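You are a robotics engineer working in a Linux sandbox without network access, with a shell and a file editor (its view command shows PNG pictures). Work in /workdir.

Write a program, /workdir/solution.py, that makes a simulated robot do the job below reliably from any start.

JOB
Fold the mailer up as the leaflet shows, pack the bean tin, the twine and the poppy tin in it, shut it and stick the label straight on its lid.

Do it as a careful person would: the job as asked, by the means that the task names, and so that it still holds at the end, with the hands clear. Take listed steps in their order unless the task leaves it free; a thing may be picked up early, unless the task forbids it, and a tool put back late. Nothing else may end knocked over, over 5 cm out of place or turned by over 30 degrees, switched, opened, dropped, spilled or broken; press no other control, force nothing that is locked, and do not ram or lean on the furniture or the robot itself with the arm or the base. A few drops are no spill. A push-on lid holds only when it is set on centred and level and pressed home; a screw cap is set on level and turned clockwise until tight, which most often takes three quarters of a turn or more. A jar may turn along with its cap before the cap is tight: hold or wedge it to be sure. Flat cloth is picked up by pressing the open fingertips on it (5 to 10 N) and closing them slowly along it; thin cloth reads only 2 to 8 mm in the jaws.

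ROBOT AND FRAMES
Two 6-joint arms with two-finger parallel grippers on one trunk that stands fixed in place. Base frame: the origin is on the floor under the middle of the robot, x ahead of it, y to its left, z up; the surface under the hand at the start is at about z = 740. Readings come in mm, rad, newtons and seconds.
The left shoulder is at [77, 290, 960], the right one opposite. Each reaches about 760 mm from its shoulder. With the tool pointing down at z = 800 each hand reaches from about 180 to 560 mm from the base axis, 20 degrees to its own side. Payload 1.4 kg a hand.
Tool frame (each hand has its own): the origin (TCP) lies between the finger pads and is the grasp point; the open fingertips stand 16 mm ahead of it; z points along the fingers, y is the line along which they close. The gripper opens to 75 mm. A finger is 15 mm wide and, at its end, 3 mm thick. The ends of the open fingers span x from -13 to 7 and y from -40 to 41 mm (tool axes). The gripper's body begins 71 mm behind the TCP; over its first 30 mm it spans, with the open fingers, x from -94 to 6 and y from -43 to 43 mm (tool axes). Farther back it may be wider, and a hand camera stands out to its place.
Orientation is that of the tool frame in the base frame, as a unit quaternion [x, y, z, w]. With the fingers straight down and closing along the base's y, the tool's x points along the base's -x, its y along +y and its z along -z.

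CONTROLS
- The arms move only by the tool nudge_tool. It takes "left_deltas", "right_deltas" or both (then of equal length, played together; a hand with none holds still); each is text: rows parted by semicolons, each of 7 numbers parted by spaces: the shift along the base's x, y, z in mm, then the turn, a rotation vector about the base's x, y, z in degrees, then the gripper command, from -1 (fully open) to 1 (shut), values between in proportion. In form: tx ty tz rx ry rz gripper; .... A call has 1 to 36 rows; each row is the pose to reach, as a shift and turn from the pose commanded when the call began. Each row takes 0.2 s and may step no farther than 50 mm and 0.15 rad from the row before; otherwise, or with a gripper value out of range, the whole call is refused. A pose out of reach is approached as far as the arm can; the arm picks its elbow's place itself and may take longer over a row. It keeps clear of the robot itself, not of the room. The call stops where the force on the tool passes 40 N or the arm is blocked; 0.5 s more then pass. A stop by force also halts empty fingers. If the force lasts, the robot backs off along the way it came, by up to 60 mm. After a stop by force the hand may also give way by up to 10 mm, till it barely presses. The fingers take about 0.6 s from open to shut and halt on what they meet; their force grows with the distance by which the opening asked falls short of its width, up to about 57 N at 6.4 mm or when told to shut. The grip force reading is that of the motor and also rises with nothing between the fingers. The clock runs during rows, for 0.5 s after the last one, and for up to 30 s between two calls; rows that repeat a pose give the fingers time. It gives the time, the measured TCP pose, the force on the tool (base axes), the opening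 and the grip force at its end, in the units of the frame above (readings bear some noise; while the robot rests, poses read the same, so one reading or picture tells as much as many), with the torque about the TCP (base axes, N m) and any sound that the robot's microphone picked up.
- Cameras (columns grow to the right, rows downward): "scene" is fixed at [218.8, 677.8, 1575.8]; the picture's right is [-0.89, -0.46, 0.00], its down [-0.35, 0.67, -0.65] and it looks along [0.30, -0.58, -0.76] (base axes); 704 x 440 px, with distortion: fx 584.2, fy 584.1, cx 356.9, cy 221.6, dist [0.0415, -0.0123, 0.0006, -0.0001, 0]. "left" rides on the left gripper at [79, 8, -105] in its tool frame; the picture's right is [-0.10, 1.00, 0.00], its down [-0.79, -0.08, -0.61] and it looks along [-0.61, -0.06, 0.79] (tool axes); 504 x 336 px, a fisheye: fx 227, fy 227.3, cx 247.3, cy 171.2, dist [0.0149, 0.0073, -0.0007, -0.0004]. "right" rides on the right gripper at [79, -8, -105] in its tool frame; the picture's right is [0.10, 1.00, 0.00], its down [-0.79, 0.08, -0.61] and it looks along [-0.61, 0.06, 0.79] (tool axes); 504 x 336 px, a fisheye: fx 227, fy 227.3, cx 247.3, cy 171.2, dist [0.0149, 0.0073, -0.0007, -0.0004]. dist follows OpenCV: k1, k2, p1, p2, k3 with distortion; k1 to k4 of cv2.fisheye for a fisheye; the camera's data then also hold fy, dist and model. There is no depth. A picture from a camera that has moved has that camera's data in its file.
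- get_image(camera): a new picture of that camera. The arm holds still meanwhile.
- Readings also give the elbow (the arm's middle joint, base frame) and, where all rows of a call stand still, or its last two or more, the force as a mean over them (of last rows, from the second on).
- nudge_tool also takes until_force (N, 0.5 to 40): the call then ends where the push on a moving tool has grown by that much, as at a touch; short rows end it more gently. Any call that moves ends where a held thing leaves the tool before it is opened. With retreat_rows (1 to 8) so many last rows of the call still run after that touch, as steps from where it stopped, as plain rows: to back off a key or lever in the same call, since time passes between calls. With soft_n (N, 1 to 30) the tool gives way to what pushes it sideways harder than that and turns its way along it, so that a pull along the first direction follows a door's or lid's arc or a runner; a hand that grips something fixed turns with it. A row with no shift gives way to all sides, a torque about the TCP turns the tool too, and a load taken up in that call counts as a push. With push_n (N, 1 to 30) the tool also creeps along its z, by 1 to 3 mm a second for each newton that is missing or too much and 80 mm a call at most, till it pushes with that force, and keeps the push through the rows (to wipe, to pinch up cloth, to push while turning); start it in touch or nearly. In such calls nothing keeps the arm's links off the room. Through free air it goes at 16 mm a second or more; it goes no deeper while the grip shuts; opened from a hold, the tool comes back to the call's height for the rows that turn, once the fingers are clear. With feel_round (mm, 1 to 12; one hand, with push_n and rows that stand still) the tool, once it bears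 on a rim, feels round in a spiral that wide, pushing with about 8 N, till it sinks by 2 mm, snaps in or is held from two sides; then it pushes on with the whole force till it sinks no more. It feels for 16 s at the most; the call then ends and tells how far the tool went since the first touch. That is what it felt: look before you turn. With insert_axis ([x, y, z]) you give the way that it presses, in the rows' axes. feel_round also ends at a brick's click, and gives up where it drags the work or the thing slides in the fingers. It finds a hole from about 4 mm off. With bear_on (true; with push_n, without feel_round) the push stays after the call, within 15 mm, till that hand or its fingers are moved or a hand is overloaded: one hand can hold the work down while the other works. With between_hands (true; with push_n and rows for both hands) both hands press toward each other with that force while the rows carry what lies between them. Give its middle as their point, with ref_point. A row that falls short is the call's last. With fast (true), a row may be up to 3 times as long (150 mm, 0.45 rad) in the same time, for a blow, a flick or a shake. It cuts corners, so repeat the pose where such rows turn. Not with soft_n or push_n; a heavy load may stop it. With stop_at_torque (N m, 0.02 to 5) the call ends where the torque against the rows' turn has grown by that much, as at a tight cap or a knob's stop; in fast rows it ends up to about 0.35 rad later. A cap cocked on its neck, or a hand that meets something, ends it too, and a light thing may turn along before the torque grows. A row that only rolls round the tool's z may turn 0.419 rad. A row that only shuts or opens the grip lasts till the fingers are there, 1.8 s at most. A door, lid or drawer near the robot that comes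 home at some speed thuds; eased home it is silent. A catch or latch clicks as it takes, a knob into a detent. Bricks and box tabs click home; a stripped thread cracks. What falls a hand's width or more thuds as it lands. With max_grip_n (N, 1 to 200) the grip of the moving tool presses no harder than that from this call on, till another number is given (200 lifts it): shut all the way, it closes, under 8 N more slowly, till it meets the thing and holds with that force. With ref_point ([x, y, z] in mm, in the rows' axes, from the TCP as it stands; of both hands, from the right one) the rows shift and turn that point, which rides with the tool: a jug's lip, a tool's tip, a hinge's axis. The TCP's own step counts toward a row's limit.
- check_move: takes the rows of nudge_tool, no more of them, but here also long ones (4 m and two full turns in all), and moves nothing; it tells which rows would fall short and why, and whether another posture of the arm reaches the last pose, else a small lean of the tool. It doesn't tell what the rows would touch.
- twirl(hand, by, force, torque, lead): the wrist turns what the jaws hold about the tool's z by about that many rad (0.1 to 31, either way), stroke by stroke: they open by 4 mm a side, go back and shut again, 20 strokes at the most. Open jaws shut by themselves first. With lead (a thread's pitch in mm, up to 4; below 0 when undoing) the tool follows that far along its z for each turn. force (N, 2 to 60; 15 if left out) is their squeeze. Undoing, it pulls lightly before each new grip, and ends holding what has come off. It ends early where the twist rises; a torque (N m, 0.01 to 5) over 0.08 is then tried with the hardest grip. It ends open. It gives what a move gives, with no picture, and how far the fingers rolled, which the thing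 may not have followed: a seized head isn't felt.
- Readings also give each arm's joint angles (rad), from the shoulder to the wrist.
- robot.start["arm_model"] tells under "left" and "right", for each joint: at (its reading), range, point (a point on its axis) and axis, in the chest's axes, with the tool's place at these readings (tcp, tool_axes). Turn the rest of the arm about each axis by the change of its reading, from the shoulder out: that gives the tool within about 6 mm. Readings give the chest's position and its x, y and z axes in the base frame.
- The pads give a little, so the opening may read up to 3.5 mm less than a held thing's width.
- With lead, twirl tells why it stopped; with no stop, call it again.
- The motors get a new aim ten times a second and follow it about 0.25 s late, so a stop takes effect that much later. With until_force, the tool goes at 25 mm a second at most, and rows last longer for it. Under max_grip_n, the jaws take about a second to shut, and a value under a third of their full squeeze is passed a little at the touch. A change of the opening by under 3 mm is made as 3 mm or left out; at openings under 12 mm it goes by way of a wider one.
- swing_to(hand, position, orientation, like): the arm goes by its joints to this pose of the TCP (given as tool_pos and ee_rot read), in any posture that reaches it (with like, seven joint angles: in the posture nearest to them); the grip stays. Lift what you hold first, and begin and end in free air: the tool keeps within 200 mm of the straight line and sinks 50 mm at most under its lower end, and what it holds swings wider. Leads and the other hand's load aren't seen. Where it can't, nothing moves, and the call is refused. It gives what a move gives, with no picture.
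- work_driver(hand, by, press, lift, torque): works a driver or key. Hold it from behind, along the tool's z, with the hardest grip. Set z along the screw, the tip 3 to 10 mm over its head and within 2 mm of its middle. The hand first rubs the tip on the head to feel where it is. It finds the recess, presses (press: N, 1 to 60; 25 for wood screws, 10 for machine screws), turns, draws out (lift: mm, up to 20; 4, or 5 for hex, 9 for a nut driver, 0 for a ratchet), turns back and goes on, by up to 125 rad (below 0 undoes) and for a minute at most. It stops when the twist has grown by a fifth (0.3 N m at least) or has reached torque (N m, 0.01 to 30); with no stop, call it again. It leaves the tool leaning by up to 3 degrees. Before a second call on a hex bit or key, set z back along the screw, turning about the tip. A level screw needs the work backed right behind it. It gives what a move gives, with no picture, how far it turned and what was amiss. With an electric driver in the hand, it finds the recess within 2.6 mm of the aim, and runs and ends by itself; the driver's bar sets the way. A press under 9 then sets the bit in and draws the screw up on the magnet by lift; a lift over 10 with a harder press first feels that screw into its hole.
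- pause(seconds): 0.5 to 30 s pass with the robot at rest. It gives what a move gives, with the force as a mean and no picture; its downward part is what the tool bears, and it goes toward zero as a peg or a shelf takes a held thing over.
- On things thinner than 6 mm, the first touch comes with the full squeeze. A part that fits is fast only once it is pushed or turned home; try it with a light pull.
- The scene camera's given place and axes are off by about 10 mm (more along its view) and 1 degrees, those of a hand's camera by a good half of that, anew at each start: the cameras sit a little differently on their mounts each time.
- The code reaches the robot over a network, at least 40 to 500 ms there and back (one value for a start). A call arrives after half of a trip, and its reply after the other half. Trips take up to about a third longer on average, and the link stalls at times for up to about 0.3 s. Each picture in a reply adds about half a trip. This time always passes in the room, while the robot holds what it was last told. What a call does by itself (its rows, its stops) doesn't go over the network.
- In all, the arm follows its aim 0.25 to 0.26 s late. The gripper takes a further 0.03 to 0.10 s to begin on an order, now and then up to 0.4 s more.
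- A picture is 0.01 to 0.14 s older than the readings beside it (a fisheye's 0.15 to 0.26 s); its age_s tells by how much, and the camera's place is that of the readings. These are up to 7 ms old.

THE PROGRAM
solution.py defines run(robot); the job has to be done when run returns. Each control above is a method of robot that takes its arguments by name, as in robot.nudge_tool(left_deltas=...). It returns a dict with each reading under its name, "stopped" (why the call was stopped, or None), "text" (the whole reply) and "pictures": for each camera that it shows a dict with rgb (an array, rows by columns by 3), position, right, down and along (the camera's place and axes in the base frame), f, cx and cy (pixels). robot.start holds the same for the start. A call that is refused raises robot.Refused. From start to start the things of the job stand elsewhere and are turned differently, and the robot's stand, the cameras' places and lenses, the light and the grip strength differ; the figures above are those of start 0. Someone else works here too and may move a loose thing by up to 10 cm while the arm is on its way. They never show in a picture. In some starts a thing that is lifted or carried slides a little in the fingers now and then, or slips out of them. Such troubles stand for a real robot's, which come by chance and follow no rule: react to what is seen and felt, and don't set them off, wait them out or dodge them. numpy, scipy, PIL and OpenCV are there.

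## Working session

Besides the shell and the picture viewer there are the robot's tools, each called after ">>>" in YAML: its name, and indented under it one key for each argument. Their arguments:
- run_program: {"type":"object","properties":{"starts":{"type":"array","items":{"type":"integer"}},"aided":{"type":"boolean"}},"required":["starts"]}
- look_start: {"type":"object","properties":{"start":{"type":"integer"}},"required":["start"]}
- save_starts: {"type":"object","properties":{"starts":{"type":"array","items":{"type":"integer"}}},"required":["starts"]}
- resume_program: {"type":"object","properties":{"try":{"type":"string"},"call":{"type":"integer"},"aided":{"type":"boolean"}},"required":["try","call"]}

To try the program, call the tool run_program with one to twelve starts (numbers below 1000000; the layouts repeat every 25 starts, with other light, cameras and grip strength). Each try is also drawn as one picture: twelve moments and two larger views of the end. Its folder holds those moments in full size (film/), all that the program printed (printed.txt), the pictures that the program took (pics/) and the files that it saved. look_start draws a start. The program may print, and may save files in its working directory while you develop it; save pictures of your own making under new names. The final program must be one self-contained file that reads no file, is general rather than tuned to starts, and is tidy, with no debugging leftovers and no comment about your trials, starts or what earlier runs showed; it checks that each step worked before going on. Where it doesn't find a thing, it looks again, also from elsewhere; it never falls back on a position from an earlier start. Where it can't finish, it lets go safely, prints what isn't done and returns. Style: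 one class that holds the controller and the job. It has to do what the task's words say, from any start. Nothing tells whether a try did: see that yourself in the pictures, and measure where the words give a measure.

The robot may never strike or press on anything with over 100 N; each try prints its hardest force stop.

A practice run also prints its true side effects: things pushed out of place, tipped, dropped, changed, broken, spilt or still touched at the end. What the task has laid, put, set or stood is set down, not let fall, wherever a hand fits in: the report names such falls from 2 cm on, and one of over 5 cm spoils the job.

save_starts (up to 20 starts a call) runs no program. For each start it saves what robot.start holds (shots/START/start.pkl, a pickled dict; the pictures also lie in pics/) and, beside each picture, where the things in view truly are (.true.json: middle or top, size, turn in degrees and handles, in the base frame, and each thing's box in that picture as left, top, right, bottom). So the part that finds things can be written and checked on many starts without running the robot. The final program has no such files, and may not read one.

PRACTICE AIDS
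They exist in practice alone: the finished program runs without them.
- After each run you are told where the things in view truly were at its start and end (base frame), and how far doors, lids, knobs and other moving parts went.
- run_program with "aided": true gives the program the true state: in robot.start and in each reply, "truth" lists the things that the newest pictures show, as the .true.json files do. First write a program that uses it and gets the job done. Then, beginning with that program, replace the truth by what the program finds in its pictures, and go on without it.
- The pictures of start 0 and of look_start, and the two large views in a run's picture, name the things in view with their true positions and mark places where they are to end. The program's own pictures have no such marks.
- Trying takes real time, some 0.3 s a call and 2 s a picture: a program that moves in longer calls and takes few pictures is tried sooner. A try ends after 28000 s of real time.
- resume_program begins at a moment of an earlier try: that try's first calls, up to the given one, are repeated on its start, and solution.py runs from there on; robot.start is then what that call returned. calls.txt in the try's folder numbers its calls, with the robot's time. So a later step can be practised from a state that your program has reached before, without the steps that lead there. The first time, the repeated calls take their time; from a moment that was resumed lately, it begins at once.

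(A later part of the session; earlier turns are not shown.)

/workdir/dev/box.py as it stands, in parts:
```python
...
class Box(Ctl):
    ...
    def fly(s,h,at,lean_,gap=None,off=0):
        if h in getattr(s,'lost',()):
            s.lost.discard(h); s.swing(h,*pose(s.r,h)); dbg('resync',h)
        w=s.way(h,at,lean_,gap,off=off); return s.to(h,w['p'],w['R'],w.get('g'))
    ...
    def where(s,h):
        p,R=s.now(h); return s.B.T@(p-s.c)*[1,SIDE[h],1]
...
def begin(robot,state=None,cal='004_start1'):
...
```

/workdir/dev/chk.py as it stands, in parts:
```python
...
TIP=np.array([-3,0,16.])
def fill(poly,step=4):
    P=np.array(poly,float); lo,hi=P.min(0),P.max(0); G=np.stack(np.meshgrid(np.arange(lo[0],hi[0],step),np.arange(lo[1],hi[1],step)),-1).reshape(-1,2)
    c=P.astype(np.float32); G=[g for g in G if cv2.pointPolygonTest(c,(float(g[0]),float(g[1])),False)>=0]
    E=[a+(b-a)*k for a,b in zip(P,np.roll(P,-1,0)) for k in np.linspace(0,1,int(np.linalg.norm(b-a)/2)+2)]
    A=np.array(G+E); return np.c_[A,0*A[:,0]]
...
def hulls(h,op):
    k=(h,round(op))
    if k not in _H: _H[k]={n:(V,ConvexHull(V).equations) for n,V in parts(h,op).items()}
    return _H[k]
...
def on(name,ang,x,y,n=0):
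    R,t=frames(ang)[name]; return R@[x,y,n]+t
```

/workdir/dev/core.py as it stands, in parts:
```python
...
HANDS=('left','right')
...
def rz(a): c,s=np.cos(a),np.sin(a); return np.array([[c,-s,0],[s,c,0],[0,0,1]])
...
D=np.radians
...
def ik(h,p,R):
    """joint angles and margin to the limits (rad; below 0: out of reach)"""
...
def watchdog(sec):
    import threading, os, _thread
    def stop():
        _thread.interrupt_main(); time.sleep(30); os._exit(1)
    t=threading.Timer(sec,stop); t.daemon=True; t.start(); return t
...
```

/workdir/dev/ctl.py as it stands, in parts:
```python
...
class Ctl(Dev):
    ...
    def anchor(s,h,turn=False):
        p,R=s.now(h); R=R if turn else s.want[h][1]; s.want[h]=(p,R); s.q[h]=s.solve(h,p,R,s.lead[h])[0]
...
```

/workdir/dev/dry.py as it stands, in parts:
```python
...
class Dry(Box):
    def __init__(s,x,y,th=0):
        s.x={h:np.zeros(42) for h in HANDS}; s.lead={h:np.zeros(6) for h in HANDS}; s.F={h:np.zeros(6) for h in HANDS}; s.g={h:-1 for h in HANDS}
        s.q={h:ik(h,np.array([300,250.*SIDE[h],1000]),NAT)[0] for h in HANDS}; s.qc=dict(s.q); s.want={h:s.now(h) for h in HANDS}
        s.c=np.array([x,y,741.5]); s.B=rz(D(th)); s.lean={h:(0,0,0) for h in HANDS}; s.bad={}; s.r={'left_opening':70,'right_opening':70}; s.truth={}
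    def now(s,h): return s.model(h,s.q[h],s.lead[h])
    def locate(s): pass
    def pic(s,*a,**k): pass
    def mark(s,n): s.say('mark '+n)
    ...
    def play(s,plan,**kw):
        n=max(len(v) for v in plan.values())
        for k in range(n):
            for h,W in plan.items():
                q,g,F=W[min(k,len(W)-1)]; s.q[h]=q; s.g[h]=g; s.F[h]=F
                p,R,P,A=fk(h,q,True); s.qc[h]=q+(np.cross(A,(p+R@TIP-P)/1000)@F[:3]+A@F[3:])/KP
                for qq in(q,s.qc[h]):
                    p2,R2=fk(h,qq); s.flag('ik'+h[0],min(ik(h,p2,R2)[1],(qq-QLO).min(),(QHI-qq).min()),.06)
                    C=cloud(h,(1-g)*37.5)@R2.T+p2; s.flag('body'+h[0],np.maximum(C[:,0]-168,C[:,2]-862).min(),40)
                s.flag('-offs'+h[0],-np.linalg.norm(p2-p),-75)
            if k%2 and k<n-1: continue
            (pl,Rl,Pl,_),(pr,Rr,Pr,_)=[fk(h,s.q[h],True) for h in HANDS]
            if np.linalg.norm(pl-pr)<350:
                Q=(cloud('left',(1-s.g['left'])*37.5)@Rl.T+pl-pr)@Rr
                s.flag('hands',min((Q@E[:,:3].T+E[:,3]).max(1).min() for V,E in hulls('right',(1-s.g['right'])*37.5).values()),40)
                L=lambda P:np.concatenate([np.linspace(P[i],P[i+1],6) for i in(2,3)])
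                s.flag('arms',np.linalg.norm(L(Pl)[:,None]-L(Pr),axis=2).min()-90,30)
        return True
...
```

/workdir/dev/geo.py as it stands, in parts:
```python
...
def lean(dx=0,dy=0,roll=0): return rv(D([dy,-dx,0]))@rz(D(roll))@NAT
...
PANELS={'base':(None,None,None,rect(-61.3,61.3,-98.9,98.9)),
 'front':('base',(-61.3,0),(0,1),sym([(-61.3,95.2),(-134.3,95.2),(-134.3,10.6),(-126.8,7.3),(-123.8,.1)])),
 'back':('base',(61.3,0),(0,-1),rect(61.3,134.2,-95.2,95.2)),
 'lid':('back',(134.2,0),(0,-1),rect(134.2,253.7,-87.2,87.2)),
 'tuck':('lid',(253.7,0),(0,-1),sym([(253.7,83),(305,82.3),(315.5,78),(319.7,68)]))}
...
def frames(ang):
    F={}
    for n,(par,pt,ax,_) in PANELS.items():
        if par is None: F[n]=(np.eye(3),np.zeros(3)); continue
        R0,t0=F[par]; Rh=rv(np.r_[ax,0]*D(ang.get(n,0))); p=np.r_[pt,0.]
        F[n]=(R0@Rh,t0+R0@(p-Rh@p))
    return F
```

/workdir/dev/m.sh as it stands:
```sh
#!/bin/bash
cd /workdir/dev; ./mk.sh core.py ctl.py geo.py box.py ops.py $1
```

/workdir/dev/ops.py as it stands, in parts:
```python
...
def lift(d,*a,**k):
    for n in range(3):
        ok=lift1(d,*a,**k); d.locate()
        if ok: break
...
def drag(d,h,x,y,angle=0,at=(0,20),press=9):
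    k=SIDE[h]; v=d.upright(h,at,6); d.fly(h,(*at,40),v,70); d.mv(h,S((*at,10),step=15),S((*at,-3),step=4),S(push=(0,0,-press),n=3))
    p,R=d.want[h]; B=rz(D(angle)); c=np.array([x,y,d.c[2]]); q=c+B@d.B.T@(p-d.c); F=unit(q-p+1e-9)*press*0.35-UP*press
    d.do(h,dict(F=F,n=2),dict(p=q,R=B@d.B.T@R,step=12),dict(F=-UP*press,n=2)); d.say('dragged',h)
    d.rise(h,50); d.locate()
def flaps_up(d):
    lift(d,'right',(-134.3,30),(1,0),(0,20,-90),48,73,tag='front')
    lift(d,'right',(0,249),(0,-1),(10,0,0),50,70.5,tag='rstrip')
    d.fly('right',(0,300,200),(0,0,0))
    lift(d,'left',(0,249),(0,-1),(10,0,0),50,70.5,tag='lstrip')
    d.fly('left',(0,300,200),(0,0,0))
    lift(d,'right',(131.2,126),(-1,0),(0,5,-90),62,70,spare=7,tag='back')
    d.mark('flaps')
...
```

View /workdir/runs/026_start1/film.png

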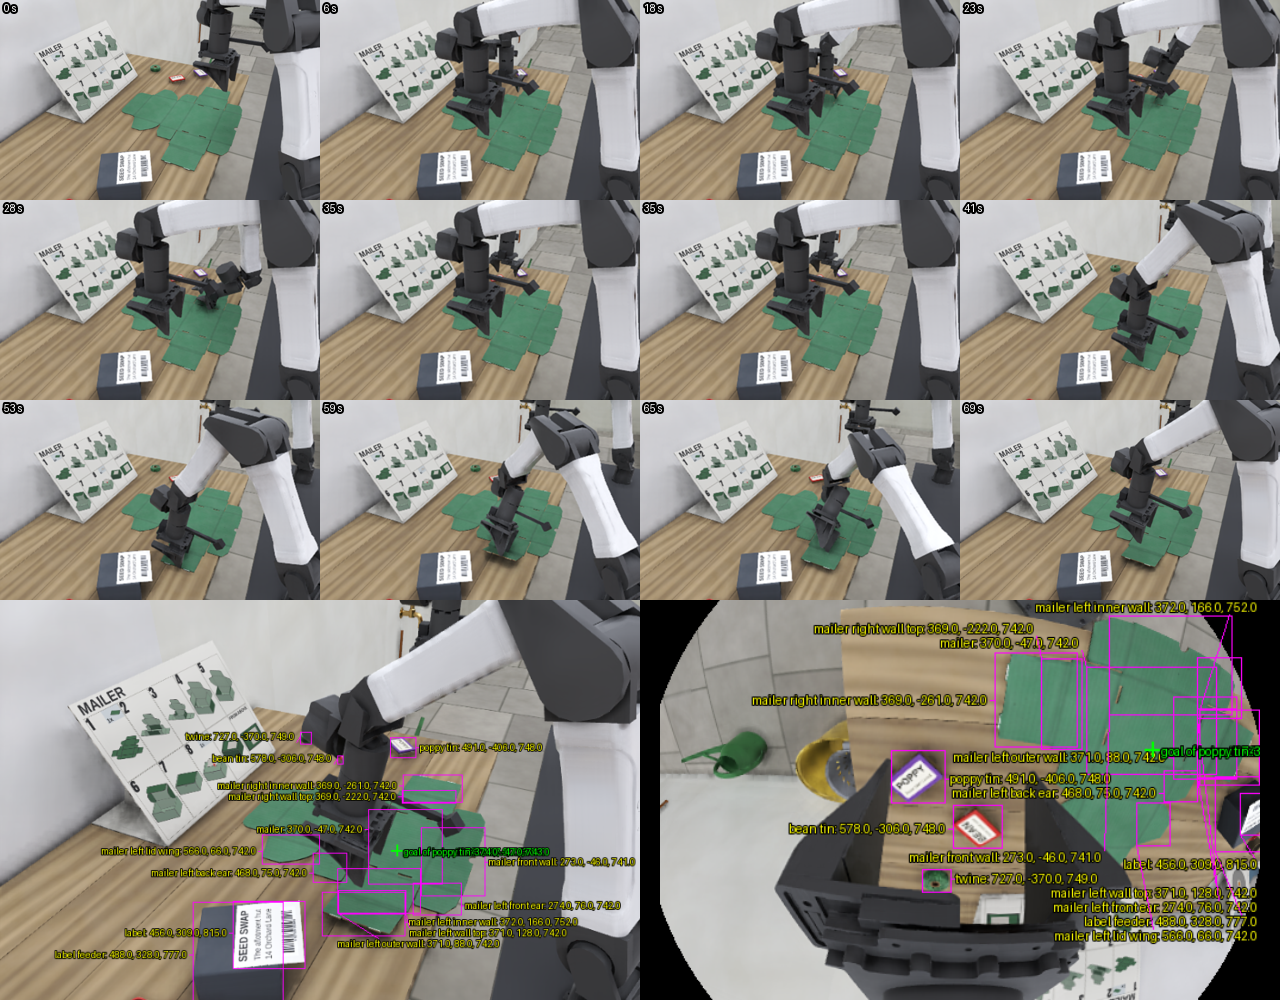

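```bash
cd /workdir/dev; OMP_NUM_THREADS=1 python3 t9.py; cat flat.py t5.py t6.py
```

```text
HALF=[(-123.8,0),(-126.8,7.3),(-134.3,10.6),(-134.3,95),(-133,96),(-131,128),(-118,153),(-67.5,153.3),(-65,150),(-65,100),(-62,100),(-62,172),(-58.7,173),(-58.5,178.5),(-56,249),(56,249),(58.5,178.5),(58.7,173),(62,172),(62,100),(65,100),(65,150),(67.5,153.3),(118,153),(131,128),(133,96),(137,88),(143,110),(160,132.5),(187,150.6),(223,150.6),(245,88),(254,87),(256,83),(305,82.3),(315.5,78),(319.7,68),(319.7,0)]
def outline_samples(half,step=4.):
    poly=np.array(list(half)+[(x,-y) for x,y in half[-2:0:-1]],float)
    P=[];N=[]
    for a,b in zip(poly,np.roll(poly,-1,0)):
        L=np.linalg.norm(b-a); n=int(L//step)
        if n<2: continue
        t=(b-a)/L
        for k in range(n):
            P.append(a+(b-a)*(k+.5)/n); N.append([-t[1],t[0]])
    P=np.array(P);N=np.array(N)
    keep=~((np.abs(np.abs(P[:,0])-63)<3)&(np.abs(P[:,1])<156))
    return poly,np.c_[P,0*P[:,0]][keep],np.c_[N,0*N[:,0]][keep]
def logratio(rgb):
    f=cv2.GaussianBlur(rgb.astype(np.float32),(0,0),0.7)+6
    return np.log(f[...,1]/f[...,0]),f
def sample(img,uv):
    return cv2.remap(img,uv[...,0].astype(np.float32),uv[...,1].astype(np.float32),cv2.INTER_LINEAR,borderMode=cv2.BORDER_CONSTANT,borderValue=0)
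def edge_search(pic,R,t,P,N,reach,feat):
    lr,gr=feat
    u=project(pic,P,R,t); T=np.cross(N,[0,0,1.]); tg=project(pic,P+T*.5,R,t)-u; n=np.c_[-tg[:,1],tg[:,0]]; n/=np.linalg.norm(n,axis=1)[:,None]+1e-9
    n*=np.sign(((project(pic,P+N*.5,R,t)-u)*n).sum(1))[:,None]
    s=np.arange(-reach-3,reach+3.01,.5); uv=u[:,None]+s[None,:,None]*n[:,None]
    a=sample(lr,uv); g=sample(gr,uv)
    k=6; inn=a[:,:-2*k]; out=a[:,2*k:]; d=(g[:,k-2:-k-2]-g[:,k+2:g.shape[1]-k+2])
    ok=(inn>0.2)&(out<-0.06)
    d=np.where(ok,d,0); d2=d*(1-0.3*np.abs(s[k:-k])/reach); j=d2.argmax(1); i=np.arange(len(j))
    good=(d[i,j]>0)&(j>0)&(j<d.shape[1]-1); j=np.clip(j,1,d.shape[1]-2)
    dd=(g[:,k-2:-k-2]-g[:,k+2:g.shape[1]-k+2])
    l,c,r=dd[i,j-1],dd[i,j],dd[i,j+1]; off=np.clip(0.5*(l-r)/(l-2*c+r-1e-9),-1,1)
    q=u+(s[k:-k][j]+off*.5)[:,None]*n
    return q,n,good
def feats(pic):
    lr,f=logratio(pic['rgb']); return lr,f[...,1]-f[...,0]
def fit_flat(pic,R,t,P,N,reaches=(25,25,15,15,8,8,4,4,3,3),prior=(30,0.1)):
    feat=feats(pic); R0,t0=R,t; x=np.zeros(6)
    f=lambda x:project(pic,P,rv(x[3:])@R0,t0+x[:3])
    for reach in reaches:
        q,n,good=edge_search(pic,rv(x[3:])@R0,t0+x[:3],P,N,reach,feat)
        for _ in range(3):
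            u=f(x); e=((q-u)*n).sum(1); h=np.array([.1]*3+[1e-4]*3)
            J=np.column_stack([((f(x+np.eye(6)[k]*h[k])-u)*n).sum(1)/h[k] for k in range(6)])
            w=good/(1+(e/(reach/4))**2); W=np.diag([1/prior[0]**2]*3+[1/prior[1]**2]*3)*(reach/3)**2*4
            H=J.T@(J*w[:,None])+W; x+=np.linalg.solve(H,J.T@(w*e)-W@x)
    inl=good&(np.abs(e)<1.5)
    return rv(x[3:])@R0,t0+x[:3],dict(n=int(inl.sum()),rms=float(np.sqrt((e[inl]**2).mean())) if inl.any() else 9,H=H,q=q,nn=n,inl=inl,good=good,e=e)
from core import *
exec(open('flat.py').read())
import sys
run=sys.argv[1]
L=pickle.load(open(f'../runs/{run}/log.pkl','rb'))
T={t['name']:t for l in L for t in l['truth']}
poly,P,N=outline_samples(HALF)
a=np.array(T['mailer left inner wall']['pivot'])-T['mailer right inner wall']['pivot']; th=np.arctan2(a[1],a[0])-np.pi/2
c=np.mean([T[f'mailer {s} {n}']['pivot'] for s in HANDS for n in('inner wall','outer wall','wall top')],0); c[2]=743; Rm=rz(th)
out=[]
for l in L:
    pic=l['pic']; R,t=campose(pic); R=Rm.T@R; t=Rm.T@(t-c)
    R2,t2,info=fit_flat(pic,R,t,P,N)
    out.append(dict(cam=l['cam'],tag=l['tag'],R=Rm@R2,t=Rm@t2+c,info=info,q=q6(l['r'],l['cam']) if l['cam']!='scene' else None,nm=l['nm'],read=campose(pic),Rm=Rm,c=c,pic={k:v for k,v in pic.items() if k!='rgb'}))
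pickle.dump(out,open(f'fit_{run}.pkl','wb'))
print([o['info']['n'] for o in out])
from core import *
from scipy.optimize import least_squares
import sys
np.set_printoptions(precision=2,suppress=True,linewidth=200)
run=sys.argv[1]
F=pickle.load(open(f'fit_{run}.pkl','rb')); M=pickle.load(open(f'../runs/{run}/moves.pkl','rb'))
def grav(h,q):
    p,R,P,A=fk(h,q,True)
    com=[(P[1]+P[2])/2,(P[2]+P[3])/2,(P[3]+P[4])/2,P[4]+R[:,2]*20,P[4]+R[:,2]*80+R[:,0]*5]; m=[1.47,0.98,0.47,0.40,0.7]
    tau=np.zeros(6)
    for j in range(1,6):
        for k in range(j-1,5): tau[j]+=A[j]@np.cross((com[k]-P[j])/1000,[0,0,-9.81*m[k]])
    return tau
for h in HANDS:
    O=[o for o in F if o['cam']==h and o['info']['n']>120]
    for o in O:
        o['tau']=grav(h,o['q']); mv=M[o['nm']-1]; o['dir']=np.tanh((mv[1]-mv[2])/0.008); o['e']=mv[1]-mv[2]
        H=o['info']['H']/0.5**2/5; C=np.linalg.inv(H)+np.diag([.3**2]*3+[.001**2]*3); o['W']=np.linalg.cholesky(np.linalg.inv(C)).T
    def pred(x,o,use):
        q=o['q']+x[:6]+use[0]*x[12:18]*o['tau']+use[1]*x[18:24]*o['dir']+use[2]*x[24:30]*np.tanh(o['tau']/0.1)+use[4]*x[36:42]*(o['q']-[0,.5,1.5,1,1.57,0])
        p,R=fk(h,q); Rb=rv(use[3]*x[33:36]); b=np.array([60,300*SIDE[h],900]); p=Rb@(p-b)+b+use[3]*x[30:33]; R=Rb@R
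        return p,R,p+R@(CAMP[h]+x[6:9]),R@rv(x[9:12])@camR(h)
    sig=np.r_[[.03]*6,[4]*3,[.01]*3,[.005,.005,.005,.02,.05,.05],[.01]*6,[.01]*6,[3]*3,[.01]*3,[.01]*6]
    def raw(x,use):
        out=[]
        for o in O:
            p,R,t,Rc=pred(x,o,use); out.append(np.r_[o['Rm'].T@(t-o['t']),o['Rm'].T@logr(Rc@o['R'].T)])
        return np.array(out)
    for use in ([0,0,0,0,0],[1,0,0,0,0],[1,1,0,0,0],[1,0,1,0,0],[1,1,1,0,0],[1,1,1,1,0],[1,1,1,1,1]):
        f=lambda z:np.r_[np.concatenate([o['W']@e for o,e in zip(O,raw(z*sig,use))]),z]
        z=np.zeros(42)
        for it in range(4):
            r=f(z)
            if it<2: J=np.column_stack([(f(z+np.eye(42)[k]*.01)-r)/.01 for k in range(42)])
            z-=np.linalg.lstsq(J,r,rcond=None)[0]
        cost=(f(z)**2).sum()/len(O)/6; x=z*sig; e=raw(x,use)
        tip=np.array([(lambda p,R,t,Rc:p-(o['t']+o['R']@Rc.T@(p-t)))(*pred(x,o,use)) for o in O])
        print(h,use,'cost %.2f'%cost,'cam',e[:,:3].std(0),'deg',np.degrees(e[:,3:].std(0)),'tcp',tip.std(0))
        if use in([1,1,1,0,0],[1,1,1,1,1]):
            print('  off deg',np.degrees(x[:6]),'cam',x[6:9],np.degrees(x[9:12]),'\n  comp mrad/Nm',x[12:18]*1e3,'dir',x[18:24]*1e3,'\n  sgn tau',x[24:30]*1e3,'base',x[30:33],np.degrees(x[33:36]),'scale',x[36:]*1e3)
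    pickle.dump(x,open(f'cal_{run}_{h}.pkl','wb'))
    print('meas sd',np.mean([np.sqrt(np.diag(np.linalg.inv(o['W'].T@o['W']))) for o in O],0)*[1,1,1,57,57,57])
    print('tau',np.mean([o['tau'] for o in O],0),np.std([o['tau'] for o in O],0))
```

View /workdir/pics/a.png

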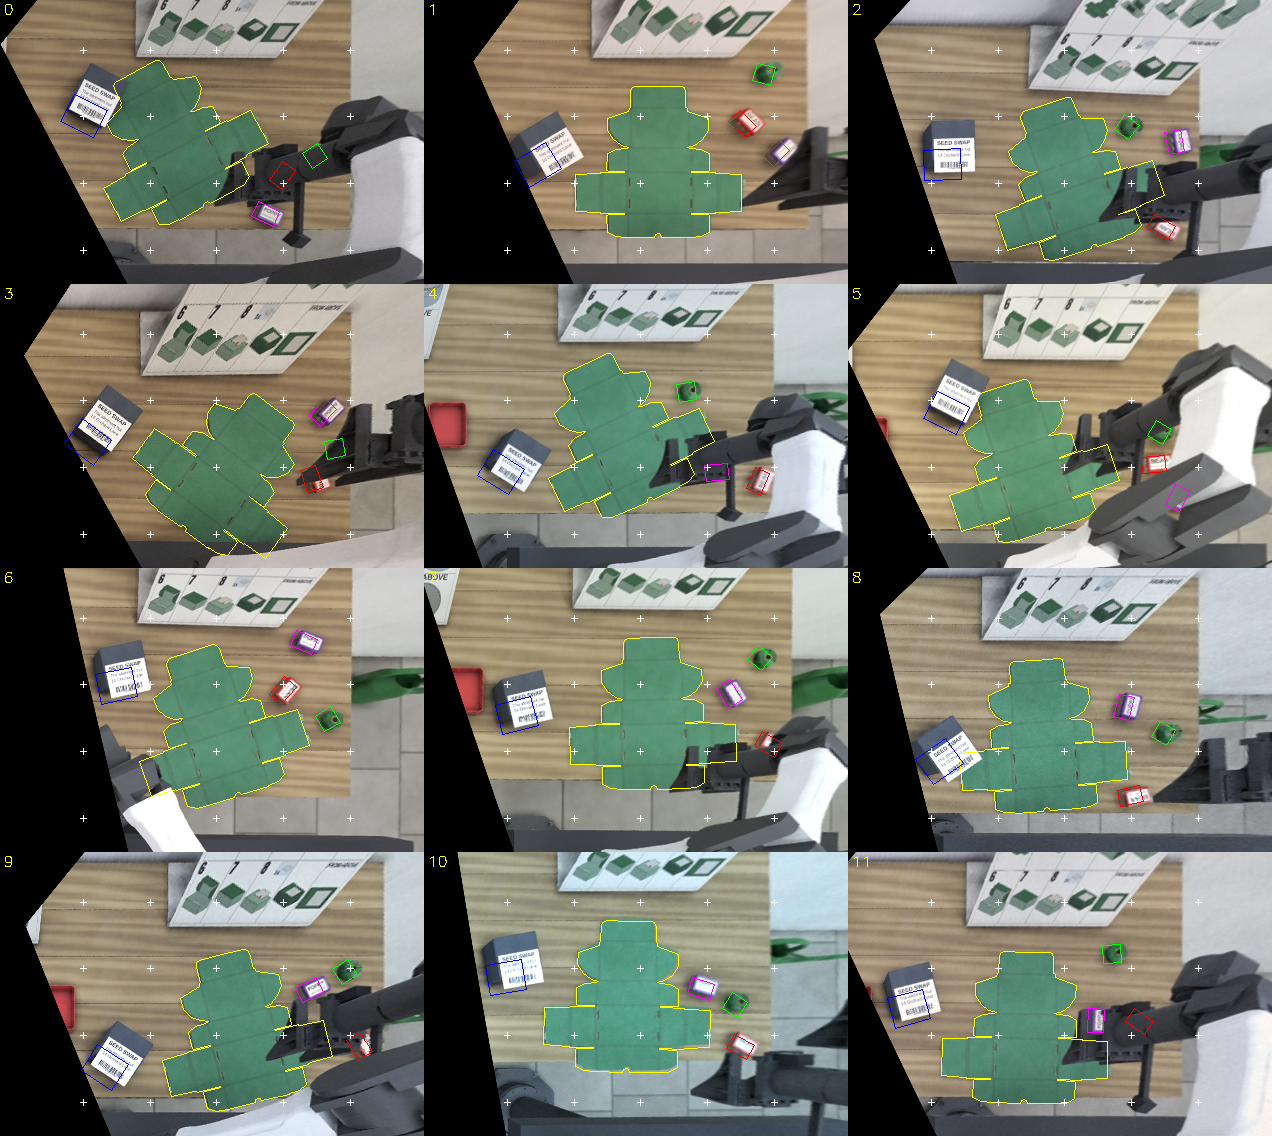

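```bash
cd /workdir/dev; python3 - <<'E'
s=open('dry.py').read()
s=s.replace("s.r={'left_opening':70,'right_opening':70}","s.r={'left_opening':62,'right_opening':62,'left_grip_force':9,'right_grip_force':9}; s.band={h:np.zeros((2,6)) for h in HANDS}")
s=s.replace("    def locate(s): pass","    def locate(s): pass\n    def anchor(s,*a): pass")
s=s.replace("np.maximum(C[:,0]-168,C[:,2]-862).min(),40)","np.maximum(C[:,0]-168,C[:,2]-862).min(),25)")
open('dry.py','w').write(s)
s=open('ops.py').read()
s=s.replace("lift(d,'right',(131.2,126),(-1,0),(0,5,-90),62,70,spare=7,tag='back')","lift(d,'right',(131.4,123),(-1,0),(0,-5,-90),62,70,spare=6,tag='back')")
open('ops.py','w').write(s)
E
cat > e6.py <<'E'
def run(robot):
    watchdog(900)
    d=begin(robot); d.fly('left',(0,300,200),(0,0,0))
    drag(d,"right",402,-40)
    flaps_up(d)
E
OMP_NUM_THREADS=1 python3 dry.py "flaps_up(d)" "[(385,-40),(360,-40),(385,20),(385,-90)]"; ./m.sh e6.py
```

```text
box 385 -40
   front closed 7 tilt -3.3 gf 9 bodyr:12
   front top tilt 48.0 gf 9 bodyr:23
box 360 -40
   front touch tilt -3.3 gf 9 bodyr:22
   front closed 7 tilt -3.3 gf 9 bodyr:-10
   front top tilt 48.0 gf 9 bodyr:1
box 385 20
   front closed 7 tilt -3.3 gf 9 bodyr:14
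   front top tilt 48.0 gf 9 -offsr:-77 bodyr:25
   front off tilt 0.0 gf 9 ikr:0.03
box 385 -90
   front closed 7 tilt -3.3 gf 9 bodyr:10
   front top tilt 48.0 gf 9 bodyr:21
   lstrip top tilt 50.0 gf 9 ikl:-0.01
   lstrip off tilt 0.0 gf 9 ikl:-0.06
```

>>> run_program:
  starts: [1]
  aided: true

```text
start 1: the program ran to its end; ended at 139 s after 42 calls; force stops 0; side effects: none; picture: runs/027_start1/film.png
truly, at the start (base frame, mm): mailer middle [372.0, -52.0, 741.0], turned -90.0 degrees; bean tin middle [578.0, -306.0, 748.0], turned -135.0 degrees; mailer inside top [376.0, -52.0, 743.0], turned -90.0 degrees; twine middle [727.0, -370.0, 749.0], turned 165.0 degrees; poppy tin middle [491.0, -406.0, 748.0], turned 135.0 degrees; label middle [456.0, 309.0, 815.0], turned -59.0 degrees; mailer left front ear middle [276.0, 71.0, 741.0], turned to -0.0 degrees (shut 90.0, open 0.0); mailer front wall middle [275.0, -52.0, 741.0], turned to 0.0 degrees (shut 90.0, open 0.0); mailer left outer wall middle [373.0, 83.0, 741.0], turned to 0.0 degrees (shut 90.0, open 0.0); mailer left wall top middle [373.0, 123.0, 741.0], turned to 0.0 degrees (shut 90.0, open 0.0); mailer left inner wall middle [373.0, 162.0, 741.0], turned to 0.0 degrees (shut 90.0, open 0.0); mailer left back ear middle [469.0, 70.0, 741.0], turned to 0.0 degrees (shut 90.0, open 0.0); mailer right front ear middle [275.0, -175.0, 741.0], turned to -0.0 degrees (shut 90.0, open 0.0); mailer back wall middle [470.0, -53.0, 741.0], turned to -0.0 degrees (shut 90.0, open 0.0); mailer right outer wall middle [372.0, -187.0, 741.0], turned to 0.0 degrees (shut 90.0, open 0.0); mailer right wall top middle [372.0, -227.0, 741.0], turned to 0.0 degrees (shut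 90.0, open 0.0)
truly, at the end (base frame, mm): mailer middle [385.0, -44.0, 760.0], turned -90.0 degrees; bean tin middle [578.0, -306.0, 748.0], turned -135.0 degrees; mailer inside top [390.0, -44.0, 760.0], turned -90.0 degrees; twine middle [727.0, -370.0, 749.0], turned 165.0 degrees; poppy tin middle [491.0, -406.0, 748.0], turned 135.0 degrees; label middle [456.0, 309.0, 815.0], turned -59.0 degrees; mailer right back ear middle [479.0, -167.0, 743.0], turned to 0.8 degrees (shut 90.0, open 0.0); mailer right outer wall middle [385.0, -179.0, 760.0], turned to 0.0 degrees (shut 90.0, open 0.0); mailer right wall top middle [385.0, -219.0, 760.0], turned to 0.1 degrees (shut 90.0, open 0.0); mailer right inner wall middle [389.0, -255.0, 774.0], turned to 23.2 degrees (shut 90.0, open 0.0); mailer right lid wing middle [577.0, -158.0, 742.0], turned to 0.1 degrees (shut 90.0, open 0.0); mailer back wall middle [481.0, -44.0, 742.0], turned to 18.1 degrees (shut 90.0, open 0.0); mailer right front ear middle [298.0, -166.0, 799.0], turned to 0.2 degrees (shut 90.0, open 0.0); mailer lid middle [577.0, -44.0, 742.0], turned to -1.2 degrees (shut 90.0, open 0.0); mailer left inner wall middle [389.0, 169.0, 770.0], turned to 17.4 degrees (shut 90.0, open 0.0); label feeder middle [488.0, 328.0, 777.0], turned -59.0 degrees
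truly, parts that move: mailer left front ear turns from 90 (shut) to 0 (open) degrees: -0 at the start, -0 to -0 on the way, 0 at the end; mailer front wall turns from 90 (shut) to 0 (open) degrees: 0 at the start, 0 to 51.9 on the way, 18.1 at the end; mailer left outer wall turns from 90 (shut) to 0 (open) degrees: 0 at the start, -1 to 0.1 on the way, 0.1 at the end; mailer left wall top turns from 90 (shut) to 0 (open) degrees: 0 at the start, -5.7 to 0.2 on the way, -1.5 at the end; mailer left inner wall turns from 90 (shut) to 0 (open) degrees: 0 at the start, 0 to 52 on the way, 17.4 at the end; mailer left back ear turns from 90 (shut) to 0 (open) degrees: 0 at the start, 0 to 0 on the way, 0 at the end; mailer right front ear turns from 90 (shut) to 0 (open) degrees: -0 at the start, -0 to 0.3 on the way, 0.2 at the end; mailer back wall turns from 90 (shut) to 0 (open) degrees: -0 at the start, -0.2 to 62.9 on the way, 18.1 at the end
```

```bash
cd /workdir; cat $(ls -d runs/* | tail -1)/dbg.txt
```

```text
   box [372.  -52.  741.5] 0.0 tilt 0
4 12s dragged r at [ 8. 11. -0.] err [-22.   3.   3.] F [-8. -2. 13.] op 70  (383, -49, 741, 0, 0)
   box [383.  -49.  741.5] 0.0 tilt 0
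8 22s front touch tilt -2.3 gf 0 r at [-108.   32.    1.] err [-7.  3.  4.] F [-10.  -4.  16.] op 74  (383, -49, 742, 0, 0)
9 29s front closed 11 tilt -3.4 gf 8 r at [-108.   34.   -1.] err [ 0.  2. -3.] F [-0. -1. 26.] op 61  (383, -49, 742, 0, 0)
10 33s front top tilt 46.6 gf 0 r at [-87.  32.  20.] err [  7.  -2. -12.] F [-5. -1. 13.] op 45  (382, -49, 742, 0, 0)
12 38s front off tilt 0.3 gf 0 r at [-113.   34.  114.] err [-5. -0.  3.] F [5. 2. 1.] op 75  (388, -46, 742, 0, 0)
   box [388.  -46.  741.5] 0.0 tilt 0
15 44s front touch tilt -3.1 gf 0 r at [-107.   31.    2.] err [-5.  2.  5.] F [-2. -2. 14.] op 75  (388, -46, 742, 0, 0)
16 51s front closed 10 tilt -4.8 gf 14 r at [-108.   35.   -3.] err [-1.  3. -4.] F [-1. -2. 24.] op 63  (387, -46, 742, 0, 0)
17 55s front top tilt 46.4 gf 14 r at [-86.  32.  31.] err [ 8. -3. -1.] F [-2. -1. 17.] op 61 frontwall=52 (387, -46, 742, 0, 0)
19 61s front off tilt 0.4 gf 0 r at [-112.   35.  114.] err [-4.  0.  3.] F [5. 3. 0.] op 75 frontwall=18 (387, -47, 742, 0, 0)
   box [387.  -47.  741.5] 0.0 tilt 0
22 69s rstrip touch tilt -2.8 gf 0 r at [ -3. 217.   1.] err [-6. -1.  4.] F [-7. -1. 11.] op 75 frontwall=18 (387, -47, 742, 0, 0)
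23 76s rstrip closed 5 tilt -1.7 gf 10 r at [ -4. 217.  -1.] err [-1.  0. -1.] F [ 0. -1. 27.] op 67 frontwall=18 (387, -50, 742, 0, 0)
24 81s rstrip top tilt 50.8 gf 11 r at [ -3. 202.  28.] err [ 2. -2. -1.] F [-4. -2. 17.] op 66 Rinnerwall=53 frontwall=18 (384, -50, 742, 1, 0)
26 86s rstrip off tilt 1.0 gf 0 r at [ -3. 222. 113.] err [1. 5. 3.] F [ 8.  2. -1.] op 75 Rinnerwall=23 frontwall=18 (384, -50, 742, 1, 0)
   box [384.  -50.  741.5] 1.0 tilt 0
30 94s lstrip touch tilt -2.9 gf 0 l at [ -1. 221.  -0.] err [-3.  4.  3.] F [-1.  1.  9.] op 75 Rinnerwall=23 frontwall=18 (384, -50, 742, 1, 0)
31 101s lstrip closed 10 tilt -2.1 gf 13 l at [ -6. 224.  -4.] err [-4.  3. -4.] F [ 2. -2. 23.] op 62 Rinnerwall=23 frontwall=18 (383, -44, 742, 0, 0)
32 106s lstrip top tilt 49.6 gf 13 l at [ -2. 206.  28.] err [ 4. -4.  0.] F [-3.  1. 17.] op 60 Linnerwall=52 frontwall=18 Rinnerwall=23 (382, -44, 742, 0, 0)
34 111s lstrip off tilt 0.7 gf 0 l at [ -5. 229. 110.] err [1. 4. 2.] F [ 7. -4.  1.] op 75 Linnerwall=17 Rinnerwall=23 frontwall=18 (382, -44, 742, 0, 0)
   box [382.  -44.  741.5] 0.0 tilt 0
38 121s back touch tilt -3.8 gf 0 r at [ 96. 124.   0.] err [-5. -1.  3.] F [-2.  4.  6.] op 75 Rinnerwall=23 Linnerwall=17 (382, -44, 742, 0, 0)
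39 128s back closed 2 tilt -2.3 gf 10 r at [ 99. 122.  -4.] err [ 3. -2. -4.] F [ 3.  3. 23.] op 66 Rinnerwall=23 (382, -44, 742, 0, 0)
40 133s back top tilt 62.8 gf 13 r at [ 80. 121.  30.] err [ 0. -1. -0.] F [-0. -0. 16.] op 64 Rinnerwall=23 backwall=63 frontwall=18 (382, -44, 742, 0, 0)
42 139s back off tilt 2.4 gf 0 r at [109. 121. 109.] err [10. -1.  1.] F [-10.  -4.  -0.] op 74 Rinnerwall=23 backwall=18 Linnerwall=17 (385, -44, 760, 0, 17)
   box [385.  -44.  741.5] 0.0 tilt 17
MARK flaps call 42
```

```bash
cd /workdir/dev
cat > plan.py <<'E'
# grid + DP search for leans along a path, left-hand (own) coordinates
from chk import *
import itertools
PT={n:fill(v[3],9)[::1] for n,v in PANELS.items()}
def own(v): return lean(v[0],-v[1],v[2])
def cloudof(ang,skip=()):
    F=frames(ang); return np.concatenate([PT[m]@R.T+t for m,(R,t) in F.items() if m not in skip])
def gaps(tip,R,op,A,B):
    """A: cloud that nothing may touch, B: cloud that the fingers may touch"""
    p=tip-R@TIP; Qa=(A-p)@R; Qb=(B-p)@R; Qa=Qa[(np.abs(Qa[:,1])<70)&(Qa[:,2]<40)]; Qb=Qb[(np.abs(Qb[:,1])<70)&(Qb[:,2]<40)]; Q=np.r_[Qa,Qb]; c=40; who=''; t=40
    for n,(V,E) in hulls('left',op).items():
        z=(V@R.T+p)[:,2].min()+1.5
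        if n[0]=='f': z=max(z,(V[4:]@R.T+p)[:,2].min()+1.5) if z>0 else z
        if z<c: c,who=z,n+'/table'
        S=Qa if n[0]=='f' else Q
        if len(S):
            d=(S@E[:,:3].T+E[:,3]).max(1).min()-1.5
            if d<c: c,who=d,n
        if n[0]=='f' and len(Qb): t=min(t,(Qb@E[:,:3].T+E[:,3]).max(1).min()-1.5)
    return c,who,t
def reach(tip,R,op,boxes):
    ms=[];qs=[];body=99
    V=np.concatenate([v for v,E in hulls('left',op).values()])
    for x,y,th in boxes:
        B=rz(D(th)); p=np.array([x,y,741.5])+B@(tip-R@TIP); q,m=ik('left',p,B@R); ms.append(m); qs.append(q)
        C=V@(B@R).T+p; body=min(body,np.maximum(C[:,0]-168,C[:,2]-862).min())
    return min(ms),qs[0],body
def search(way,boxes,A=range(-40,61,10),I=range(0,91,10),Ro=range(-120,121,30),need=15,smooth=3,op=0,extra=None):
    G=np.array(list(itertools.product(A,I,Ro))); Rs=[own(g) for g in G]; st=[]
    for tip,ang,touch in way:
        tip=np.array(tip,float); Ac=cloudof(ang,touch); Bc=cloudof(ang,[m for m in PANELS if m not in touch]) if touch else np.zeros((0,3)); out=[]
        for g,R in zip(G,Rs):
            m,q,body=reach(tip,R,op,boxes)
            if m<0.04 or body<22: continue
            c,who,t=gaps(tip,R,op,Ac,Bc)
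            cost=max(0,need-c)**2/20+max(0,0.25-m)**2*100+max(0,40-body)**2/100+max(0,-t-3)**2/15+(extra(g,tip,R) if extra else 0)
            out.append((cost,g,q,c,who,t,m,body))
        out.sort(key=lambda o:o[0]); st.append(out[:500])
        if not out: print('none at',tip); return
    tot=np.array([o[0] for o in st[0]]); back=[]
    for a,b in zip(st,st[1:]):
        qa=np.array([o[2] for o in a]); qb=np.array([o[2] for o in b]); M=tot[:,None]+smooth*((qa[:,None]-qb)**2).sum(2); back.append(M.argmin(0)); tot=M.min(0)+[o[0] for o in b]
    k=[tot.argmin()]
    for b in back[::-1]: k.append(b[k[-1]])
    for (tip,ang,touch),s,i in zip(way,st,k[::-1]):
        cost,g,q,c,who,t,m,body=s[i]; print(np.round(tip),g,'clear %.0f %s touch %.0f ik %.2f body %.0f'%(c,who,t,m,body),np.round(q,1))
def test(way,leans,boxes,op=0):
    for (tip,ang,touch),g in zip(way,leans):
        tip=np.array(tip,float); Ac=cloudof(ang,touch); Bc=cloudof(ang,[m for m in PANELS if m not in touch]) if touch else np.zeros((0,3))
        m,q,body=reach(tip,own(g),op,boxes); c,who,t=gaps(tip,own(g),op,Ac,Bc); print(np.round(tip),g,'clear %.0f %s touch %.0f ik %.2f body %.0f'%(c,who,t,m,body),np.round(q,1))
E
cat > p1.py <<'E'
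from plan import *
boxes=[(380,40,0),(368,-20,4),(392,90,-4),(392,-20,4),(368,90,-4)]
base=dict(front=18,innerL=20,innerR=20)
for r,y in((200,66),(140,88)):
    print('radial',r)
    way=[(on('back',dict(back=b),61.3+r,y,-9),dict(base,back=b),('tuck','lid','wingL')) for b in(20,40,60,80,100,120,140,152)]
    search(way,boxes,I=range(30,101,10))
E
time OMP_NUM_THREADS=1 python3 p1.py
```

```text
radial 200
[252.  66.  60.] [ 30  30 -90] clear 38 body touch -4 ik 0.62 body 99 [ 0.3  0.9  1.4  0.2  1.2 -1.2]
[220.  66. 122.] [ 30  30 -90] clear 40  touch -3 ik 0.77 body 99 [ 0.3  0.7  1.5  0.3  1.3 -1.1]
[169.  66. 169.] [ 30  30 -90] clear 40  touch -4 ik 0.79 body 99 [ 0.3  0.4  1.7  0.3  1.3 -1.1]
[105.  66. 195.] [ 30  30 -90] clear 39 body touch -4 ik 0.81 body 99 [ 0.4  0.2  1.9  0.3  1.3 -1.1]
[ 35.  66. 199.] [ 20  30 -90] clear 32 body touch -6 ik 0.80 body 99 [ 0.4  0.1  2.   0.6  1.3 -1. ]
[-31.  66. 178.] [ 10  30 -90] clear 38 body touch 3 ik 0.75 body 99 [ 0.5 -0.   2.1  0.7  1.2 -1. ]
[-86.  66. 135.] [  0  30 -90] clear 40  touch 3 ik 0.73 body 84 [ 0.5 -0.   2.2  0.6  1.1 -1. ]
[-111.   66.  102.] [-10  30 -90] clear 40  touch 4 ik 0.69 body 58 [ 0.5  0.1  2.2  0.7  1.  -1. ]
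radial 140
[196.  88.  39.] [ 30  40 -90] clear 30 body touch -4 ik 0.75 body 99 [ 0.2  0.8  1.8 -0.2  1.  -1.2]
[174.  88.  83.] [ 30  40 -90] clear 39 body touch -4 ik 0.75 body 99 [ 0.2  0.6  1.9 -0.1  1.1 -1.1]
[139.  88. 117.] [ 30  40 -90] clear 34 body touch -5 ik 0.75 body 99 [ 0.2  0.4  2.  -0.   1.1 -1.1]
[ 94.  88. 136.] [ 30  40 -90] clear 23 body touch -5 ik 0.76 body 99 [ 0.3  0.2  2.2 -0.   1.1 -1.1]
[ 46.  88. 139.] [ 20  50 -90] clear 19 body touch -6 ik 0.65 body 99 [ 0.2  0.1  2.3  0.1  0.8 -1.1]
[ -1.  88. 126.] [ 10  50 -90] clear 24 body touch -0 ik 0.53 body 99 [ 0.2  0.1  2.3  0.3  0.8 -1.2]
[-40.  88.  97.] [  0  50 -90] clear 33 body touch 3 ik 0.41 body 99 [ 0.2  0.2  2.3  0.4  0.7 -1.3]
[-58.  88.  74.] [  0  50 -90] clear 31 cam touch 3 ik 0.41 body 86 [ 0.2  0.2  2.4  0.3  0.7 -1.2]
real	0m6.045s
user	0m5.653s
sys	0m0.118s
```

```bash
cd /workdir/dev; python3 - <<'E'
s=open('plan.py').read()
s=s.replace("PT={n:fill(v[3],9)[::1]","PT={n:fill(v[3],6)[::1]")
s=s.replace("def reach(","""def backoff(tip,R,op,B,n):
    '''how far the tip must retreat along n till the fingers are off the cloud B'''
    p=tip-R@TIP; Q=(B-p)@R; v=n@R; far=-99
    for k,(V,E) in hulls('left',op).items():
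        if k[0]!='f': continue
        d=Q@E[:,:3].T+E[:,3]-1.5; a=-(E[:,:3]@v)   # d+a*t<=0 inside
        a=np.where(np.abs(a)<1e-6,1e-6,a); t=-d/a
        hi=np.where(a>0,t,1e9).min(1); lo=np.where(a<0,t,-1e9).max(1); ok=hi>lo
        if ok.any(): far=max(far,hi[ok].max())
    return far
def reach(""")
s=s.replace("for tip,ang,touch in way:\n        tip=np.array(tip,float);","for tip0,ang,touch,nrm in way:\n        tip0=np.array(tip0,float);")
s=s.replace("""            m,q,body=reach(tip,R,op,boxes)
            if m<0.04""","""            off=backoff(tip0,R,op,Bc,nrm) if touch else 0
            if not -5<off<40: continue
            tip=tip0+nrm*off; m,q,body=reach(tip,R,op,boxes)
            if m<0.04""")
s=s.replace("max(0,-t-3)**2/15","max(0,off-10)**2/100").replace("out.append((cost,g,q,c,who,t,m,body))","out.append((cost,g,q,c,who,off,m,body))")
s=s.replace("for (tip,ang,touch),s,i in","for (tip,ang,touch,nrm),s,i in").replace("print('none at',tip)","print('none at',tip0)")
s=s.replace("cost,g,q,c,who,t,m,body=s[i]; print(np.round(tip),g,'clear %.0f %s touch","cost,g,q,c,who,t,m,body=s[i]; print(np.round(tip+nrm*t),g,'clear %.0f %s off")
s=s[:s.index("def test(")]+"""def test(way,leans,boxes,op=0):
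    for (tip,ang,touch,nrm),g in zip(way,leans):
        tip=np.array(tip,float); Ac=cloudof(ang,touch); Bc=cloudof(ang,[m for m in PANELS if m not in touch]) if touch else np.zeros((0,3))
        off=backoff(tip,own(g),op,Bc,nrm) if touch else 0; tip=tip+nrm*off
        m,q,body=reach(tip,own(g),op,boxes); c,who,t=gaps(tip,own(g),op,Ac,Bc); print(np.round(tip),g,'clear %.0f %s off %.0f ik %.2f body %.0f'%(c,who,off,m,body),np.round(q,1))
def at(name,ang,x,y,touch=None):
    R,t=frames(ang)[name]; return R@[x,y,0]+t,ang,touch or (name,),-R[:,2]
"""
open('plan.py','w').write(s)
E
cat > p1.py <<'E'
from plan import *
boxes=[(380,40,0),(368,-20,4),(392,90,-4),(392,-20,4),(368,90,-4)]
base=dict(front=18,innerL=20,innerR=20)
for r,y in((205,62),(140,88)):
    print('radial',r)
    way=[at('back',dict(base,back=b),61.3+r,y,('tuck','lid','wingL')) for b in(20,40,60,80,100,120,140,152)]
    search(way,boxes,I=range(30,101,10))
E
time OMP_NUM_THREADS=1 python3 p1.py
```

```text
radial 205
[262.  62.  47.] [30 70  0] clear 4 body off 25 ik 0.13 body 99 [ 0.   1.3  1.1 -0.3  0.5  0.7]
[230.  62. 118.] [ 20  80 -30] clear 16 cam off 19 ik 0.16 body 99 [ 0.   1.1  1.3 -0.4  0.3  0.4]
[185.  62. 165.] [20 70  0] clear 19 body off 25 ik 0.31 body 99 [0.  0.8 1.4 0.1 0.4 0.6]
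[114.  62. 199.] [10 70  0] clear 17 body off 17 ik 0.30 body 99 [0.1 0.7 1.5 0.4 0.4 0.4]
[ 36.  62. 204.] [10 60  0] clear 40  off 11 ik 0.48 body 99 [0.1 0.3 1.9 0.5 0.6 0.3]
[-35.  62. 181.] [ 0 60  0] clear 40  off 7 ik 0.49 body 99 [0.1 0.3 2.  0.6 0.5 0.2]
[-92.  62. 137.] [-10  50   0] clear 40  off 6 ik 0.52 body 84 [0.2 0.3 2.1 0.7 0.7 0.2]
[-118.   62.  100.] [-20  50   0] clear 24 body off 4 ik 0.47 body 53 [0.2 0.5 2.1 0.7 0.6 0.1]
radial 140
[205.  88.  14.] [20 80  0] clear -17 body/table off 36 ik 0.12 body 99 [-0.   1.4  1.2 -0.5  0.3  0.8]
[193.  88.  61.] [20 80 30] clear 8 body/table off 38 ik 0.12 body 99 [-0.   1.3  1.4 -0.5  0.3  1.3]
[159.  88. 105.] [10 70 30] clear 13 body off 32 ik 0.09 body 99 [-0.   1.1  1.3  0.5  0.4  0.7]
[102.  88. 135.] [ 0 50  0] clear 22 body off 17 ik 0.21 body 99 [0.1 0.8 1.3 1.  0.7 0.1]
[ 45.  88. 139.] [ 0 40  0] clear 19 body off 8 ik 0.43 body 99 [0.1 0.6 1.6 0.9 0.9 0.2]
[ -3.  88. 125.] [-10  40   0] clear 37 body off 7 ik 0.33 body 99 [0.1 0.6 1.7 1.  0.9 0.1]
[-44.  88.  93.] [-20  40   0] clear 37 f+ off 4 ik 0.29 body 79 [0.2 0.7 1.7 1.  0.8 0.1]
[-61.  88.  68.] [-20  40   0] clear 29 f+ off 3 ik 0.40 body 62 [0.2 0.7 1.8 0.9 0.8 0.1]
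real	0m12.471s
user	0m12.255s
sys	0m0.171s
```

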